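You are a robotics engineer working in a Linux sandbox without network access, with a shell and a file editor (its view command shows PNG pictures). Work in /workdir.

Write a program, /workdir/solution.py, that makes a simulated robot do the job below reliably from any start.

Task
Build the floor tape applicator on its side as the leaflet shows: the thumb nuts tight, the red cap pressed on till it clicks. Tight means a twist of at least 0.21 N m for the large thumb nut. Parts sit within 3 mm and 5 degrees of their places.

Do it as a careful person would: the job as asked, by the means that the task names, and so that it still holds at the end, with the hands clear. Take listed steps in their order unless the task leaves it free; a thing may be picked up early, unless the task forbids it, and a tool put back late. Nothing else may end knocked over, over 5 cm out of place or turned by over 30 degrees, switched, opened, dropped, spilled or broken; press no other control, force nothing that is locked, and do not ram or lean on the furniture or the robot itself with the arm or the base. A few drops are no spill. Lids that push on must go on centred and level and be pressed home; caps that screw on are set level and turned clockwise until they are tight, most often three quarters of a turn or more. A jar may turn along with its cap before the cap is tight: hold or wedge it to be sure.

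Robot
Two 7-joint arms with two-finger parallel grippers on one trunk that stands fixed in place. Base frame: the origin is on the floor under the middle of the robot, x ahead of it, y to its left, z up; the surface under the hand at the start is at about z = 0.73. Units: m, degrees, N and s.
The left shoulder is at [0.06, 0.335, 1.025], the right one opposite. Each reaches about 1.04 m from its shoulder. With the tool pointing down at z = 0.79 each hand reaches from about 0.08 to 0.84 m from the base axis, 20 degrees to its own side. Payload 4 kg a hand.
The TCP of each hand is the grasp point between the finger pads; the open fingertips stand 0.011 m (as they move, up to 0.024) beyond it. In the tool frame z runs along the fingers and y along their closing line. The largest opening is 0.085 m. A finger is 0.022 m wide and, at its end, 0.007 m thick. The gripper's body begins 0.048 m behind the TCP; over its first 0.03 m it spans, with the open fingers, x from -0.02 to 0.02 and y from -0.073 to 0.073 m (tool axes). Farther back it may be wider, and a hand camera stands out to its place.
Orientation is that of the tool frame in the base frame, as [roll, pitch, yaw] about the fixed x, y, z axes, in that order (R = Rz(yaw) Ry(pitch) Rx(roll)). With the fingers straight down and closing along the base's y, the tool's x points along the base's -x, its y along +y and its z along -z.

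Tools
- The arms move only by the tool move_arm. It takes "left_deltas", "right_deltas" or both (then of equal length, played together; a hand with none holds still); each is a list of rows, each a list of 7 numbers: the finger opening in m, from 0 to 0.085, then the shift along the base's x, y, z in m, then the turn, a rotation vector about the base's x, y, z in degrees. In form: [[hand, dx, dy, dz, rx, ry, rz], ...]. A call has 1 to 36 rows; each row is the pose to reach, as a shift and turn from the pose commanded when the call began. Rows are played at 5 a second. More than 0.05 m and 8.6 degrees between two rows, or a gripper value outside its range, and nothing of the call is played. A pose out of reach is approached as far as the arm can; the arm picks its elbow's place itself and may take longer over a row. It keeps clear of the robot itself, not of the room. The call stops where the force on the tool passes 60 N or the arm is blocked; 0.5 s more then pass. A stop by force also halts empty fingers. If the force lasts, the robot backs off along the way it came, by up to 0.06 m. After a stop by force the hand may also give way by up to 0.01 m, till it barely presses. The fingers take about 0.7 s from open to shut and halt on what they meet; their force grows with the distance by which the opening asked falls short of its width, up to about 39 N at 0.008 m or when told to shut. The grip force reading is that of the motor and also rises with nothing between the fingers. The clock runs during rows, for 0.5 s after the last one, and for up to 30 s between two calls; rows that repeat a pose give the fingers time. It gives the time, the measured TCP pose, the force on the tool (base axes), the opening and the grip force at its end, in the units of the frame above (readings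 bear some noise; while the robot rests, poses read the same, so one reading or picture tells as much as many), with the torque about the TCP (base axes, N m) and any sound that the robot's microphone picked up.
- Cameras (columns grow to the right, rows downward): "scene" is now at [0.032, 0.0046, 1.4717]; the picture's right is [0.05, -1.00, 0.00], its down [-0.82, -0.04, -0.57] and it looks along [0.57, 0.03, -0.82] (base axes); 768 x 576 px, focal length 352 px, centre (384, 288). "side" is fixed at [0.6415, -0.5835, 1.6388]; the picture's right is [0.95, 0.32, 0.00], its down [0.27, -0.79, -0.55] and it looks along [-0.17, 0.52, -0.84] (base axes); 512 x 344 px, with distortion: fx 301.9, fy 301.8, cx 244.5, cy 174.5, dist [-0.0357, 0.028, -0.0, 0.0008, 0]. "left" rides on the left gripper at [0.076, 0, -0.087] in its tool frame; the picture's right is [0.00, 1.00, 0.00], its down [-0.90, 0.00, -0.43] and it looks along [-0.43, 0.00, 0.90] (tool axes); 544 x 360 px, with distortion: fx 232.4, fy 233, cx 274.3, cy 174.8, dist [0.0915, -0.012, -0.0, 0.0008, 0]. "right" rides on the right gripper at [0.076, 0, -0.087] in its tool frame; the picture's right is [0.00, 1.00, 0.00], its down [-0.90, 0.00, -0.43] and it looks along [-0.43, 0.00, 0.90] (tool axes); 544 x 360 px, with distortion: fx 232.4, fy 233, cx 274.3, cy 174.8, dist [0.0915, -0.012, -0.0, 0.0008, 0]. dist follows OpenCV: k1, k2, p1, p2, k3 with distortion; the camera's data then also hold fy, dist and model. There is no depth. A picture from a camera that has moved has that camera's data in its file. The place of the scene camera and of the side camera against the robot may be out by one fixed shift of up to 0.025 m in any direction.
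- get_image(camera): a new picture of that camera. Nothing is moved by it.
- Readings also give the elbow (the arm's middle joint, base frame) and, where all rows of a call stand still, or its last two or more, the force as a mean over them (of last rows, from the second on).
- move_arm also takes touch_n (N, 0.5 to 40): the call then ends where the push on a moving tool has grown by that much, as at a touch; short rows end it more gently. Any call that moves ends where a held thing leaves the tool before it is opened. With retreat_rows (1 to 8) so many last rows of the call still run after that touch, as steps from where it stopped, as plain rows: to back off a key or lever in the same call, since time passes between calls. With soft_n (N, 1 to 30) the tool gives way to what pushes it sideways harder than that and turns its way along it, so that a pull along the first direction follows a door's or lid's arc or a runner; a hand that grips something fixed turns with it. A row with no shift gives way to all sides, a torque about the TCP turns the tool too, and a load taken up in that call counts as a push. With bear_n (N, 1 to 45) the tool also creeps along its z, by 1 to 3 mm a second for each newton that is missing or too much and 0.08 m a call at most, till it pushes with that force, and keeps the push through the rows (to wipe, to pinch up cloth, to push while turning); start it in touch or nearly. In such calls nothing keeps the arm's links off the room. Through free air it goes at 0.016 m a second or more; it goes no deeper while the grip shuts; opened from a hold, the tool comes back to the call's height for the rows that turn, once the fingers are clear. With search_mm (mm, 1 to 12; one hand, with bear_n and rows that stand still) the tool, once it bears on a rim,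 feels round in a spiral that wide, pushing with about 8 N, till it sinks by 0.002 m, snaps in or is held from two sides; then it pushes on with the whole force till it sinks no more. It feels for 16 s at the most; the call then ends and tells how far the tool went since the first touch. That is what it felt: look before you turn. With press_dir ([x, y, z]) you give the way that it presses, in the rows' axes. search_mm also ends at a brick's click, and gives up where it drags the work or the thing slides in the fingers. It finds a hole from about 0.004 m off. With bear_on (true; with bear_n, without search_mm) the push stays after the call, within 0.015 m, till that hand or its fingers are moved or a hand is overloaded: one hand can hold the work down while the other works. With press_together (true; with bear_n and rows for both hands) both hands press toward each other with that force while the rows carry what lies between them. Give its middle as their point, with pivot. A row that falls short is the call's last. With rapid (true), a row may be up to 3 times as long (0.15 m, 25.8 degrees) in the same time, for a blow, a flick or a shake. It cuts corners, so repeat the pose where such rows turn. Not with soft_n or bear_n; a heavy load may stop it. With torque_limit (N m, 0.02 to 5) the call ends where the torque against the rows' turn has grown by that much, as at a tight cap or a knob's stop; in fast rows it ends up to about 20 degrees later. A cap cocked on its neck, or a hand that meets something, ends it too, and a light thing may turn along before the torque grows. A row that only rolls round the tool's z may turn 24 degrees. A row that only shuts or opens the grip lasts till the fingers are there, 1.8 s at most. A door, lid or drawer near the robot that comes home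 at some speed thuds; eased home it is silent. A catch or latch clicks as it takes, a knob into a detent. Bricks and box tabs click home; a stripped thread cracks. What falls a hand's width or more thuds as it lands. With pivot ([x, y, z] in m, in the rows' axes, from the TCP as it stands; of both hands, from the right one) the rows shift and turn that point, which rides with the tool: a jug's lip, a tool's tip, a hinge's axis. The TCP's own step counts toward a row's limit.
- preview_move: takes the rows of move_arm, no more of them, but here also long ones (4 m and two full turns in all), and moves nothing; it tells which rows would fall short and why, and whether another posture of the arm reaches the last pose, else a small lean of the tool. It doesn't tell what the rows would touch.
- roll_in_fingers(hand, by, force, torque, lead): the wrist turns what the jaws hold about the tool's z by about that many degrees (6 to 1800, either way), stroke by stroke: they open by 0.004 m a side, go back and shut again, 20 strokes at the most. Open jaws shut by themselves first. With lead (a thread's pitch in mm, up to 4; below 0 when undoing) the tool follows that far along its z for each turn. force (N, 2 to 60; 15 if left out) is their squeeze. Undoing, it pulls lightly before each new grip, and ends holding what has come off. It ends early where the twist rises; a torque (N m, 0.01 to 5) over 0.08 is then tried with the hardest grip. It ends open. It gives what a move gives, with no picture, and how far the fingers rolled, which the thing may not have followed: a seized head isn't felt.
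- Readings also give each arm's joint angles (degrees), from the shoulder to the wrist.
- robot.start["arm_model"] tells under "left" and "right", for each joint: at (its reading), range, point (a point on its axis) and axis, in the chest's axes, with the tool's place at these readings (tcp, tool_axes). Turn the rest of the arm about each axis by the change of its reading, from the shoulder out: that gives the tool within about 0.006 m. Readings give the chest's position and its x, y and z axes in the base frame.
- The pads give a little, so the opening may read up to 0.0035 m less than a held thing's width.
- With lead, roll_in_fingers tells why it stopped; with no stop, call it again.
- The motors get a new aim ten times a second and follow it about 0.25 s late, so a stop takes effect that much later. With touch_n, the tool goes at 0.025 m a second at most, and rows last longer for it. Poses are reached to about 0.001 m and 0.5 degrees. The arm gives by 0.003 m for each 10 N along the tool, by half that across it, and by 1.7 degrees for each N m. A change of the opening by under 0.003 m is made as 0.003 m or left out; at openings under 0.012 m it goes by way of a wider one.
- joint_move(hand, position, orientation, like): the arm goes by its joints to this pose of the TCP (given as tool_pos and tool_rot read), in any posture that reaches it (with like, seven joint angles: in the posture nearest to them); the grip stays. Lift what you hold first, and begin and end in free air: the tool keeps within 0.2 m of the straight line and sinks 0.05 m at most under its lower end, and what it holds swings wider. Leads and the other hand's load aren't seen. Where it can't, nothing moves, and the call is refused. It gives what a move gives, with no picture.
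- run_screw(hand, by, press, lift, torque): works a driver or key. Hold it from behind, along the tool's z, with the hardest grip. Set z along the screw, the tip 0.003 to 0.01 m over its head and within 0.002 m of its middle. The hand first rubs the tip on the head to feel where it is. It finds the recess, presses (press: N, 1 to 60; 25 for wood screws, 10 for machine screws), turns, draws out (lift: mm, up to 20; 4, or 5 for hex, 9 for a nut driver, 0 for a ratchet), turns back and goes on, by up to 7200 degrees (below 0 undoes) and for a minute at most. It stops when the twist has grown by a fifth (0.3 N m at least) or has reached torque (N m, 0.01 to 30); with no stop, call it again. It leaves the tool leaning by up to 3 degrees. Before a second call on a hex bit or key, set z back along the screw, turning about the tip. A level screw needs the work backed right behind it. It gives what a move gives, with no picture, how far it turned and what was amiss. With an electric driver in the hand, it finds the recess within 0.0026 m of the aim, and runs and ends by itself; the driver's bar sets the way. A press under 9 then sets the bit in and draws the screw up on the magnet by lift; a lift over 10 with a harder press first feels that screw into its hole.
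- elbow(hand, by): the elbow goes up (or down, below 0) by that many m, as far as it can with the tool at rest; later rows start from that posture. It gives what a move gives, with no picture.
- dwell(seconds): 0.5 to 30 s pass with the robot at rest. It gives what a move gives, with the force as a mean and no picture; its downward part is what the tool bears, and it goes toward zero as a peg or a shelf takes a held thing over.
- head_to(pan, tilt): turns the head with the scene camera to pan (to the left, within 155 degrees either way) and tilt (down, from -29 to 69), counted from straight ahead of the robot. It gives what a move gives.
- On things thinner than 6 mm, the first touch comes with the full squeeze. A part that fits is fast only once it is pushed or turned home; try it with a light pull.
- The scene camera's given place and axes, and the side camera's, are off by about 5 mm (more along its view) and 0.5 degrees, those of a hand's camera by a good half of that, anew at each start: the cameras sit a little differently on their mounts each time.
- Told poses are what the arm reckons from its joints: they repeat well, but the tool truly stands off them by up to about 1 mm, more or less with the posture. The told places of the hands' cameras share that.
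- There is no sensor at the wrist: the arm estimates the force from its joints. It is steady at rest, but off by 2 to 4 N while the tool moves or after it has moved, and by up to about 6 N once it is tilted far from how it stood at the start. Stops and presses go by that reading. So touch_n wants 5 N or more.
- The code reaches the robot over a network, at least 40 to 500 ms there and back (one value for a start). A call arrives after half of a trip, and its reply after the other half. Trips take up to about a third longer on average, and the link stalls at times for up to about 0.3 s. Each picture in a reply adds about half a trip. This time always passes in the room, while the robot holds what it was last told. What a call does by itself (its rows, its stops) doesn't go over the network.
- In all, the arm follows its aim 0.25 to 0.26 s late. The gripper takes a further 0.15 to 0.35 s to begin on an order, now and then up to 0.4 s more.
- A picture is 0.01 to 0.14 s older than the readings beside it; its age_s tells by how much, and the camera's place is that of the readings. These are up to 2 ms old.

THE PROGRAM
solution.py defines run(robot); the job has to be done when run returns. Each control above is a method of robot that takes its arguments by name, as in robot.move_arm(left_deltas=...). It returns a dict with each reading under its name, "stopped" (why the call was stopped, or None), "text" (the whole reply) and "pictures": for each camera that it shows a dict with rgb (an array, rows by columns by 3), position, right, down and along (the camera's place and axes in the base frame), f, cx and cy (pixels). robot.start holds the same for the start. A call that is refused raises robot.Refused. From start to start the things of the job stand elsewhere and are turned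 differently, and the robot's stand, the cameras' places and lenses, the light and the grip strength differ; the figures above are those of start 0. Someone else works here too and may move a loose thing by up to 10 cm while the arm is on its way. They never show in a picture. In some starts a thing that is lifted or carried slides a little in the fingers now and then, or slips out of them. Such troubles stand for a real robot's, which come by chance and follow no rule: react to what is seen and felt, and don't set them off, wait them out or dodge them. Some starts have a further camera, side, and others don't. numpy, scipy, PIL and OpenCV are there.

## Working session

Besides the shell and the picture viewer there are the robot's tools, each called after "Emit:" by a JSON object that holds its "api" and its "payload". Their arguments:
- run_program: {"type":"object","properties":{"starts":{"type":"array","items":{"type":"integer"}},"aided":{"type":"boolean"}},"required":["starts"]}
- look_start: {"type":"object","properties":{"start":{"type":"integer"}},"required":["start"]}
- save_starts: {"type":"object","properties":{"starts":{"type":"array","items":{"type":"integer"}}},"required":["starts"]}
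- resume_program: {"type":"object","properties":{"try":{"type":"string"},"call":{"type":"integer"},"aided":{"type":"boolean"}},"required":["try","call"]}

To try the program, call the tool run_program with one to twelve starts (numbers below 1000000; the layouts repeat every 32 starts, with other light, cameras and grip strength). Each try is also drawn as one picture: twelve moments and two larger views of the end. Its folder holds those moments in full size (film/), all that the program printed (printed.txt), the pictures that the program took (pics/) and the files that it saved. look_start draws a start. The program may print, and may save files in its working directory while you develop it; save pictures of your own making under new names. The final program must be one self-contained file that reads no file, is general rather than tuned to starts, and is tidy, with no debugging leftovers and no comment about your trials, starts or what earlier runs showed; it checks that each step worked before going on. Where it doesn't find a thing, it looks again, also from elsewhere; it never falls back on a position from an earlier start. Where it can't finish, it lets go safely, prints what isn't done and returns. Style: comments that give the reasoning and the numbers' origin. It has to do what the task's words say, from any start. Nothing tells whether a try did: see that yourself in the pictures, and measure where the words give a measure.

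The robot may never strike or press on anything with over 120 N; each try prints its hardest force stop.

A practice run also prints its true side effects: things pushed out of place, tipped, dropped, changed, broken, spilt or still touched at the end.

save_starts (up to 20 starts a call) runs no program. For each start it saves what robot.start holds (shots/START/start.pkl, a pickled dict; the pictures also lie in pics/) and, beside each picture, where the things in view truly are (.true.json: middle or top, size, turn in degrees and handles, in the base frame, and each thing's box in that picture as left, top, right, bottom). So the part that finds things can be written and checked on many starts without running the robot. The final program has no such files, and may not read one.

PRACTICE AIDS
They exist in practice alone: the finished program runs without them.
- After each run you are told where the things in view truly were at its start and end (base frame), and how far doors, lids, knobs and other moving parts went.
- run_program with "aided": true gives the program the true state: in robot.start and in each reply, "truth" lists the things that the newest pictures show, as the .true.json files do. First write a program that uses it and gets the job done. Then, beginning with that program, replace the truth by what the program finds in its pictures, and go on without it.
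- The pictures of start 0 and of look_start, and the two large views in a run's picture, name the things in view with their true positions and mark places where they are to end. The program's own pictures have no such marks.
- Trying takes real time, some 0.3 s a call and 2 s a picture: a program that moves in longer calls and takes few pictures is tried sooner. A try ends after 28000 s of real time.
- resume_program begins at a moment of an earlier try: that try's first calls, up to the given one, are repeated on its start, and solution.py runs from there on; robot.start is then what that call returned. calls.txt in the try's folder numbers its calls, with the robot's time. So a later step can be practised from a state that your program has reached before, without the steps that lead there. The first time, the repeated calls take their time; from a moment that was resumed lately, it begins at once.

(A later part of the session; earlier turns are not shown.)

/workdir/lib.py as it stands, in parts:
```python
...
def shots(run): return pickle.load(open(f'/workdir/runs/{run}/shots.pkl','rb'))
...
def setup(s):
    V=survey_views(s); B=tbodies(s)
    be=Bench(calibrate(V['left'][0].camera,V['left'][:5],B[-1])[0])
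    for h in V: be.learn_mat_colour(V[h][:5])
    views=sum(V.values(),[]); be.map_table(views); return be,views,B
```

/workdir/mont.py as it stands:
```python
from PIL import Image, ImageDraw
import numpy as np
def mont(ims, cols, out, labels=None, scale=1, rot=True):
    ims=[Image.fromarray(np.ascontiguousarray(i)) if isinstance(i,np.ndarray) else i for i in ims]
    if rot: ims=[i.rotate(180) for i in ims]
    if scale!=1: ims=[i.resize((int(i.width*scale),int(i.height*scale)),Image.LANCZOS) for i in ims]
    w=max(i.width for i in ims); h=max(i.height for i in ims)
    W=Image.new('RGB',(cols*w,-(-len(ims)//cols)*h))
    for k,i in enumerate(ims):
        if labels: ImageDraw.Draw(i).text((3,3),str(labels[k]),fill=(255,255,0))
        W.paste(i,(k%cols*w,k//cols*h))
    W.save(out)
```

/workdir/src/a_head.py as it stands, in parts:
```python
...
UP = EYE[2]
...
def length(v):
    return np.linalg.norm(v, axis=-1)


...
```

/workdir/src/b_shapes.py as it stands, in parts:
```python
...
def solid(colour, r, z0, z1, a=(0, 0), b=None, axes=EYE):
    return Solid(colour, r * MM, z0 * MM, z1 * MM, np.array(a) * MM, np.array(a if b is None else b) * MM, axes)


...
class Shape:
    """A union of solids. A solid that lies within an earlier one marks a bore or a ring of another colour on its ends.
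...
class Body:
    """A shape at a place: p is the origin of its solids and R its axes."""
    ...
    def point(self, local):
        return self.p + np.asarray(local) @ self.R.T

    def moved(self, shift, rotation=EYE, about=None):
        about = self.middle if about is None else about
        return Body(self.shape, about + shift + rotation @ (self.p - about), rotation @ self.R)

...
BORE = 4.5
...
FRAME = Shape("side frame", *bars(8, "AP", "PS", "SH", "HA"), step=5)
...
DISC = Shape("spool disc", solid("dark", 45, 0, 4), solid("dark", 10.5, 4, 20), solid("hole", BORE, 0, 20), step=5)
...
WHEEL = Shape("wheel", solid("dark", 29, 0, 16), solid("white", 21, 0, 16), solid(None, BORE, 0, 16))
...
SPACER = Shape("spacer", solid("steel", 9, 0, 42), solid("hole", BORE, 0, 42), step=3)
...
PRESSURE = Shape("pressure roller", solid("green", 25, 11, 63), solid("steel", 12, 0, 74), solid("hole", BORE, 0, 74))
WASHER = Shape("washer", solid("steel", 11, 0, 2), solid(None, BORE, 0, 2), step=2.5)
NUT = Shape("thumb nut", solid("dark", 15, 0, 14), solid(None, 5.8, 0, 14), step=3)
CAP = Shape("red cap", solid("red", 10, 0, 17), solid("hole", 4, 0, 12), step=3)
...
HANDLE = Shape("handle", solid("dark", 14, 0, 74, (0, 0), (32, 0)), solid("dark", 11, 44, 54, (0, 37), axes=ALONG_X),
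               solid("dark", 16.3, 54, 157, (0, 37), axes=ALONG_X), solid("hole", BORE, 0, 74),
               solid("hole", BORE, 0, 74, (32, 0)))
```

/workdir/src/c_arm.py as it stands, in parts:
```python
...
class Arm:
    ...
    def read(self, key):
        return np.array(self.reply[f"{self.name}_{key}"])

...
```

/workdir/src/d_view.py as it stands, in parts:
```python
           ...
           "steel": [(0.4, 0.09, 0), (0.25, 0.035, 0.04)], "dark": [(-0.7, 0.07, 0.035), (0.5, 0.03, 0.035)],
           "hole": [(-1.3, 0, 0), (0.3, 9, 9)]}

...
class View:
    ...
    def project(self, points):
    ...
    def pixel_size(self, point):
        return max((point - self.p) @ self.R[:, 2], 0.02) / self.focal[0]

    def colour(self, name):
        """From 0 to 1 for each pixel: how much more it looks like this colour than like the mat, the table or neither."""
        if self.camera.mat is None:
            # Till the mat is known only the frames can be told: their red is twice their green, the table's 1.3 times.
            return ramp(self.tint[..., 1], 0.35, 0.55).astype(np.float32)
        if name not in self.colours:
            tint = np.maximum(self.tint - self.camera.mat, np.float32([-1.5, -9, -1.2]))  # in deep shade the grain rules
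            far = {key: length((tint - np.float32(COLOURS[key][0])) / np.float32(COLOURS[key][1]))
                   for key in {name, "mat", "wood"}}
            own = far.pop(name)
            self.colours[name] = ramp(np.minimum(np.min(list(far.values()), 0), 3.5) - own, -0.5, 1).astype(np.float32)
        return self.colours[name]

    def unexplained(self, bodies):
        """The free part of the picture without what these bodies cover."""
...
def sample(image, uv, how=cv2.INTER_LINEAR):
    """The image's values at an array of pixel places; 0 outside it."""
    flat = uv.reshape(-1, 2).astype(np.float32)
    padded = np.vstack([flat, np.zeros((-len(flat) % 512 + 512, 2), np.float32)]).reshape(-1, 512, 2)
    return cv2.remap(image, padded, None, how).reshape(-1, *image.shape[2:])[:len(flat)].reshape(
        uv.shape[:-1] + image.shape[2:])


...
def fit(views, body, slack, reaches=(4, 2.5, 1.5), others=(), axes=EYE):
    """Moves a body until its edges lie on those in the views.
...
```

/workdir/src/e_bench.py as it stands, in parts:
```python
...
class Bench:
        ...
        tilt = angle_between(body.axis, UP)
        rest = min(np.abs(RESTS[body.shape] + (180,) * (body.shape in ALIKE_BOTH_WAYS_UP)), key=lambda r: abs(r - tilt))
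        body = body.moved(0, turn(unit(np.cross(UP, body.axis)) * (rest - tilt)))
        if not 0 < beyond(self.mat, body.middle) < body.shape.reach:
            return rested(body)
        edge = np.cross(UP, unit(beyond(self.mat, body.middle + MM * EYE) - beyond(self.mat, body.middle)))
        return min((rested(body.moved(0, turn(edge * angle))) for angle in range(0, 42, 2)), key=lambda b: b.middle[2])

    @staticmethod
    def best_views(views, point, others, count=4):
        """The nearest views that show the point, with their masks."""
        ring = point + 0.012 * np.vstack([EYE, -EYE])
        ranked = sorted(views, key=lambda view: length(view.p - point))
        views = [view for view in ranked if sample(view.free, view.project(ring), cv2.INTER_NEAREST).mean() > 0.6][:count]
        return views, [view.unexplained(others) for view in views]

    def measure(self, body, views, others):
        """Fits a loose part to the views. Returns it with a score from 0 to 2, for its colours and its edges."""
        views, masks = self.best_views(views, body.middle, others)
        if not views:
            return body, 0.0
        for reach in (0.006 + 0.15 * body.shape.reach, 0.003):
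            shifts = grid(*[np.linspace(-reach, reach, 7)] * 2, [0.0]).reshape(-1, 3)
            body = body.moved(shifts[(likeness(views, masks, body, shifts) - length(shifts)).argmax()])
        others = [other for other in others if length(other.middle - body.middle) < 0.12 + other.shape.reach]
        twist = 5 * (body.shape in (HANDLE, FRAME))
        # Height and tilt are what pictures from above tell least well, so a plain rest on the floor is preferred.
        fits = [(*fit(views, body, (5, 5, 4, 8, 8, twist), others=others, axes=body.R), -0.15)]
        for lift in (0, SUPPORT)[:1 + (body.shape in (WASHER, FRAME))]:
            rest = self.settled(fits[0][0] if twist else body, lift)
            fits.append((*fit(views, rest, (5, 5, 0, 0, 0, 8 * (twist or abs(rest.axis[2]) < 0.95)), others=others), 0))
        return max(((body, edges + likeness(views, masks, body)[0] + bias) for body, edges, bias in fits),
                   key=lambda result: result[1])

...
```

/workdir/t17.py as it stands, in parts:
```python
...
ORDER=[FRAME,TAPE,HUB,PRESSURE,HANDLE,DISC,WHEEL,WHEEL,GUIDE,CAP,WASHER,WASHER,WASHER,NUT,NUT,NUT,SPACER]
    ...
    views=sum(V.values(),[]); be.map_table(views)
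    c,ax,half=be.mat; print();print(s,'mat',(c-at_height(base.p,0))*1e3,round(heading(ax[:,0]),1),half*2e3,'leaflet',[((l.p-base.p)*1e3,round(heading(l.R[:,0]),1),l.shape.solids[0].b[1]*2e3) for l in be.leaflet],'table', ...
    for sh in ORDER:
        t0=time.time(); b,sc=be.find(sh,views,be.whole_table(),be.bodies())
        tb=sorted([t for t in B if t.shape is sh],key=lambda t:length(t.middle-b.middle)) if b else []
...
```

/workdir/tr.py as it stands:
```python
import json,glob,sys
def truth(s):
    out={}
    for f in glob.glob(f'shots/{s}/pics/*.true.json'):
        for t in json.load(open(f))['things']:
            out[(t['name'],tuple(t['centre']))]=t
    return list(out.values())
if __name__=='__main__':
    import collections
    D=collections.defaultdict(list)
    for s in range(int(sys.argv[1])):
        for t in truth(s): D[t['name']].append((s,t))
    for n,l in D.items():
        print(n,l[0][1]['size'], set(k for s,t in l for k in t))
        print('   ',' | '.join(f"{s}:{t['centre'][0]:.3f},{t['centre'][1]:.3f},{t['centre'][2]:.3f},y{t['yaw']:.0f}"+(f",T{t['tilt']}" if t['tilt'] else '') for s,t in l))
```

```bash
cd /workdir && cat > t20.py <<'E'
from lib import *
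S=shots('008_start2'); print([(i,d['tag']) for i,d in enumerate(S)])
sel=[d for d in S if 'nut' in str(d['tag']) or 'wheel' in str(d['tag'])]
print(len(sel))
sel=sel[:3]+sel[-9:]
mont([d['pic']['rgb'][60:300,150:400] for d in sel],4,'v/a.png',[d['tag'] for d in sel],scale=1.6,rot=False)
E
python3 t20.py
```

```text
[(0, 'cal'), (1, 'cal'), (2, 'cal'), (3, 'cal'), (4, 'cal'), (5, 'cal'), (6, 'guide see'), (7, 'guide gripped'), (8, 'guide held'), (9, 'guide down'), (10, 'guide placed'), (11, 'press see'), (12, 'press gripped'), (13, 'press held'), (14, 'press stuck'), (15, 'press down'), (16, 'press placed'), (17, 'cal'), (18, 'cal'), (19, 'cal'), (20, 'cal'), (21, 'cal'), (22, 'cal'), (23, 'handle see'), (24, 'handle gripped'), (25, 'handle held'), (26, 'handle down'), (27, 'handle placed'), (28, 'frame see'), (29, 'frame gripped'), (30, 'frame up'), (31, 'frame held'), (32, 'frame down'), (33, 'frame placed'), (34, 'washer see'), (35, 'washer gripped'), (36, 'washer held'), (37, 'washer down'), (38, 'washer placed'), (39, 'washer see'), (40, 'washer gripped'), (41, 'washer held'), (42, 'washer down'), (43, 'washer placed'), (44, 'nut see'), (45, 'nut gripped'), (46, 'nut held'), (47, 'nut rolled'), (48, 'nut rolled'), (49, 'nut rolled'), (50, 'nut rolled'), (51, 'nut see'), (52, 'nut gripped'), (53, 'nut held'), (54, 'nut rolled'), (55, 'cap find'), (56, 'cap see'), (57, 'cap gripped'), (58, 'cap held'), (59, 'cap press'), (60, 'cap press'), (61, 'cap press'), (62, 'cap placed')]
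11
```

View /workdir/v/a.png

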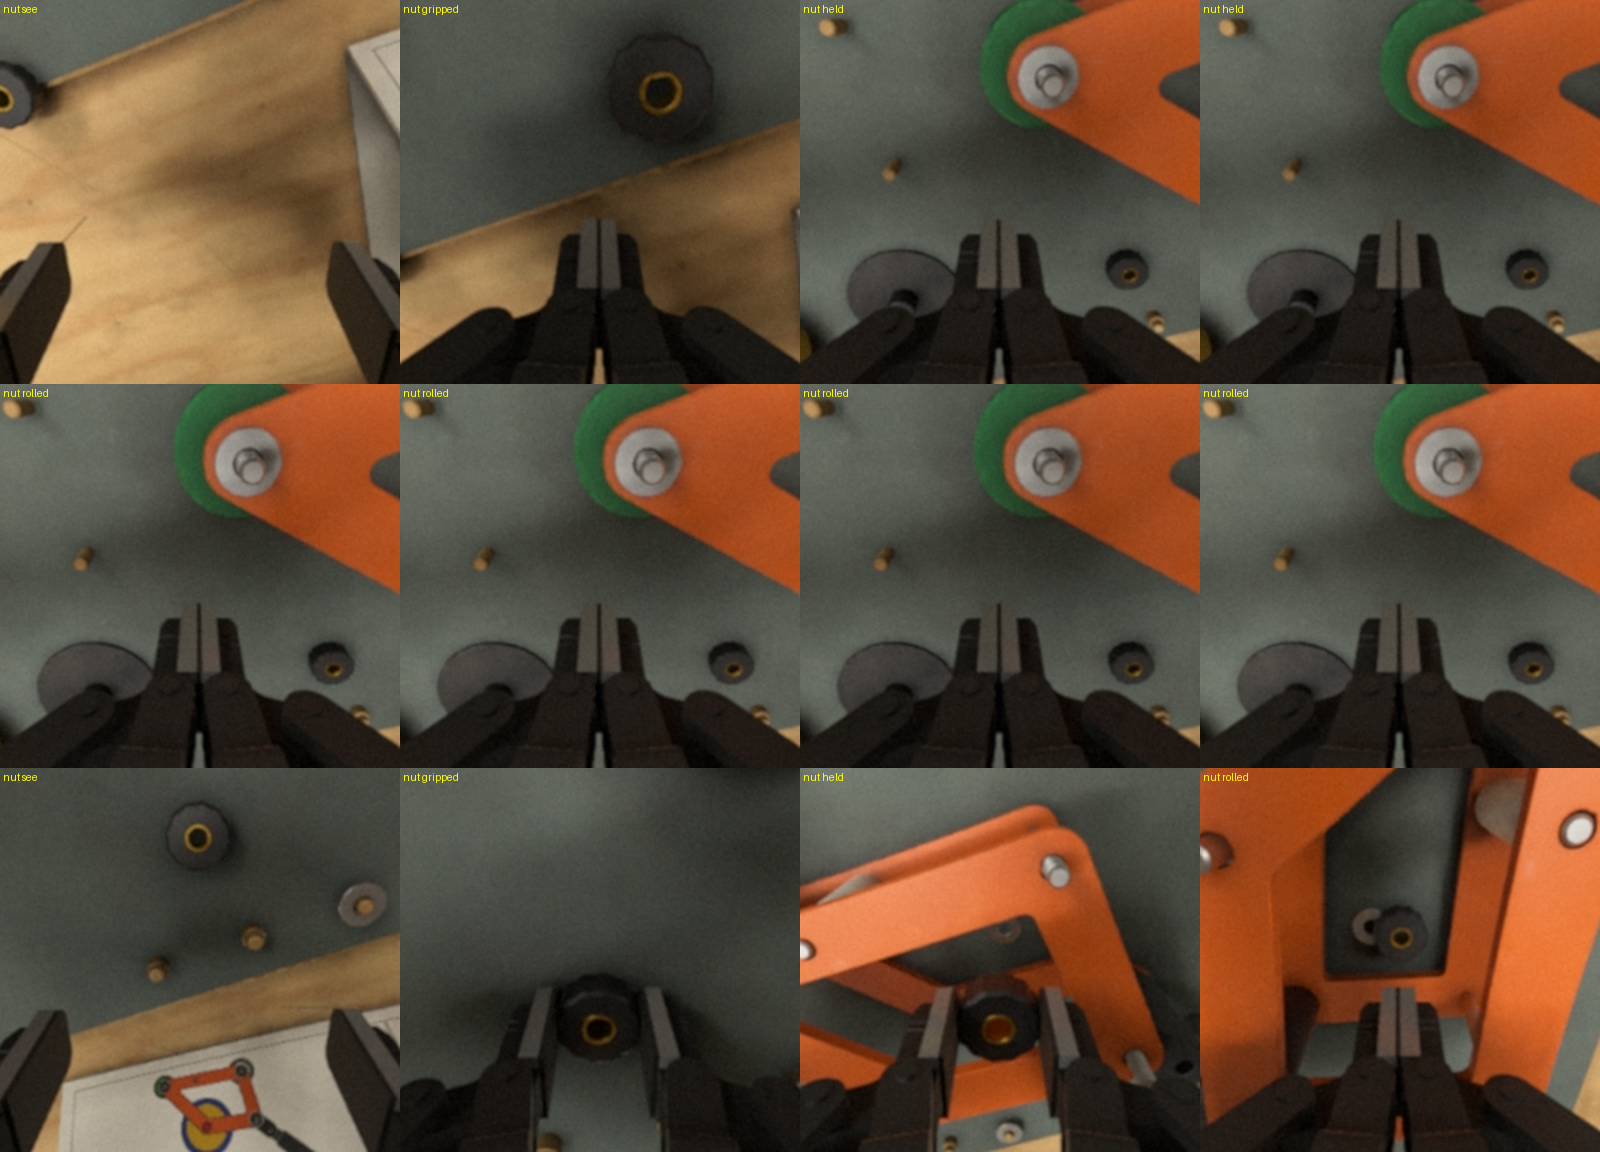

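```bash
cd /workdir && python3 - <<'E'
s=open('src/d_view.py').read()
s=s.replace('''"hole": [(-1.3, 0, 0), (0.3, 9, 9)]}''','''"brass": [(-0.3, 0.28, -0.7), (0.5, 0.1, 0.25)], "hole": [(-1.5, 0, 0), (0.25, 9, 9)]}''')
s=s.replace('''        return self.colours[name]
''','''            if name == "dark":  # black sides take on the tint of what is near them
                self.colours[name] = np.maximum(self.colours[name], self.colour("hole"))
        return self.colours[name]
''')
open('src/d_view.py','w').write(s)
s=open('src/e_bench.py').read()
a=s.index('    @staticmethod'); b=s.index('    def measure')
s=s[:a]+'''    @staticmethod
    def best_views(views, body, others, count=4):
        """The views that show most of the body, from near and through the middle of the lens, with their masks."""
        def worth(view):
            shown = sample(view.free, view.project(body.point(body.shape.rims[:, :3])), cv2.INTER_NEAREST).mean()
            return (shown > 0.4) * shown ** 2 / length(view.p - body.middle)

        views = [view for view in sorted(views, key=worth, reverse=True)[:count] if worth(view) > 0]
        return views, [view.unexplained(others) for view in views]

'''+s[b:]
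s=s.replace("self.best_views(views, body.middle, others)","self.best_views(views, body, others)")
open('src/e_bench.py','w').write(s)
E
cat > t21.py <<'E'
from lib import *
data={NUT:[],WHEEL:[],CAP:[]}
for s in(1,2,6,7,8,9,11,5):
    be,views,B=setup(s)
    for b in B:
        if b.shape in data and b.axis[2]>0.999:
            for h in (views[:10],views[10:]):
                vs,_=be.best_views(h,b,[],3)
                vs=[v for v in vs if v.pixel_size(b.middle)<0.00125]
                if len(vs)>1: data[b.shape].append((b.moved((be.mat_z-0.74)*UP),vs))
def q(shape,key):
    r=[fit(vs,Body(shape,b.p,b.R),(5,5,0,0,0,0),(3,2,1.5)) for b,vs in data[key]]
    return round(np.mean([x[1] for x in r]),3)
print({k.name:len(v) for k,v in data.items()})
for r in(14,14.4,14.8):
    print(r,[q(Shape('n',solid('dark',r,z0,14),step=3),NUT) for z0 in(0,2,4)])
print('brass',[(r,q(Shape('n',solid('brass',r,13.9,14),step=3),NUT)) for r in(5.6,5.9,6.2,6.5)],[(r,q(Shape('n',solid(None,r,13.9,14),step=3),NUT)) for r in(3.9,4.2,4.5)])
for r in (28,28.5,29): print(r,[q(Shape('w',solid('dark',r,d,16-d)),WHEEL) for d in(0,1,2,3,4)])
print('white',[[q(Shape('w',solid('white',r,z-0.1,z)),WHEEL) for z in(14,16)] for r in(20.5,21,21.5,22)])
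E
python3 t21.py
```

```text
{'thumb nut': 9, 'wheel': 8, 'red cap': 0}
14 [np.float64(0.719), np.float64(0.706), np.float64(0.576)]
14.4 [np.float64(0.759), np.float64(0.849), np.float64(0.764)]
14.8 [np.float64(0.648), np.float64(0.793), np.float64(0.813)]
brass [(5.6, np.float64(0.594)), (5.9, np.float64(0.665)), (6.2, np.float64(0.75)), (6.5, np.float64(0.687))] [(3.9, np.float64(0.911)), (4.2, np.float64(0.897)), (4.5, np.float64(0.735))]
28 [np.float64(0.713), np.float64(0.674), np.float64(0.658), np.float64(0.678), np.float64(0.703)]
28.5 [np.float64(0.763), np.float64(0.817), np.float64(0.846), np.float64(0.787), np.float64(0.666)]
29 [np.float64(0.575), np.float64(0.638), np.float64(0.816), np.float64(0.876), np.float64(0.889)]
white [[np.float64(0.7), np.float64(0.846)], [np.float64(0.974), np.float64(1.0)], [np.float64(0.857), np.float64(0.695)], [np.float64(0.632), np.float64(0.674)]]
```

```bash
cd /workdir && python3 - <<'E'
s=open('src/b_shapes.py').read()
a=s.index('WHEEL = '); b=s.index('TAPE = ')
s=s[:a]+'WHEEL = Shape("wheel", solid("dark", 29, 3, 13), solid("white", 21, 0, 16), solid(None, BORE, 0, 16))\n'+s[b:]
a=s.index('NUT = '); b=s.index('CAP = ')
s=s[:a]+'NUT = Shape("thumb nut", solid("dark", 14.5, 2, 14), solid("brass", 6.2, 0, 14), solid(None, 4.05, 0, 14), step=2.5)\n'+s[b:]
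open('src/b_shapes.py','w').write(s)
s=open('t17.py').read()
s=s.replace("    for sh in ORDER:\n","    for sh in ORDER if len(V)>1 else [FRAME,PRESSURE,HANDLE,DISC,WHEEL,WHEEL,WASHER,WASHER,WASHER,NUT,SPACER]:\n")
s=s.replace("print();print(s,'mat'","print();print(s,end='');(s,'mat'")
open('t17.py','w').write(s)
E
export OMP_NUM_THREADS=1; (python3 t17.py 9 8 1 2 4 > v/o1.txt 2>&1 & python3 t17.py 11 6 5 7 10 14 > v/o2.txt 2>&1; wait); cat v/o1.txt v/o2.txt | grep -v '^$' | sed -e 's/array//g; s/np.float64//g; s/\/[0-9]s//g' | cut -c1-170
```

```text
9 frame 1.78  roll 1.61 l hub 1.65 oller 1.44 andle 1.24  disc 1.70 wheel 1.74 wheel 1.62 oller 1.41
  red cap         1.34 [ 680. -419.  737.] tilt 180 [] 2.4s
 asher 1.30 asher 1.22 asher 1.20 b nut 1.57 b nut 1.48 b nut 1.36 pacer 1.40
8 frame 1.89  roll 1.47 l hub 1.64 oller 1.41 andle 1.38  disc 1.55 wheel 1.83 wheel 1.81 oller 1.26
  red cap         1.49 [ 769. -466.  747.] tilt 6 [] 2.3s
 asher 1.48 asher 1.37 asher 1.34 b nut 1.53 b nut 1.50 b nut 1.40 pacer 1.52
1 frame 1.91 oller 1.51 andle 1.24  disc 1.88 wheel 1.80 wheel 1.76 asher 1.83 asher 1.79 asher 1.78 b nut 1.69 pacer 1.51
2 frame 1.91 oller 1.70 andle 1.34  disc 1.93 wheel 1.85 wheel 1.76 asher 1.67 asher 1.63 asher 1.58 b nut 1.66 pacer 1.58
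4 frame 1.87 oller 1.49 andle 1.26  disc 1.81 wheel 1.81 wheel 1.73 asher 1.76 asher 1.72 asher 1.71 b nut 1.60 pacer 1.39
11 frame 1.86  roll 1.69 l hub 1.73 oller 1.53 andle 1.34  disc 1.77 wheel 1.78 wheel 1.61 oller 1.47
  red cap         1.51 [ 710. -246.  749.] tilt 0 [] 2.5s
 asher 1.64 asher 1.62 asher 1.60 b nut 1.68 b nut 1.63 b nut 1.35 pacer 1.45
6 frame 1.90 oller 1.59 andle 1.33  disc 1.87 wheel 1.87 wheel 1.80 asher 1.74 asher 1.68 asher 1.63 b nut 1.60
  spacer          0.84 [772. 205. 739.] tilt 90 (([-0.1,  1.7,  1.2]), 90) 0.7s
5 frame 1.88 oller 1.49 andle 1.32  disc 1.78 wheel 1.81 wheel 1.58 asher 1.76 asher 1.71 asher 1.64 b nut 1.45 pacer 1.62
7 frame 1.92 oller 1.59 andle 1.29  disc 1.93 wheel 1.74 wheel 1.53 asher 1.73 asher 1.68 asher 1.68 b nut 1.60 pacer 1.58
10 frame 1.91 oller 1.53 andle 1.27  disc 1.49 wheel 1.61 wheel 1.50 asher 1.78 asher 1.71 asher 1.65 b nut 1.49 pacer 1.43
14 frame 1.83 oller 1.52 andle 1.12  disc 1.84 wheel 1.56 wheel 1.51 asher 1.67 asher 1.61 asher 1.53 b nut 1.48 pacer 1.43
```

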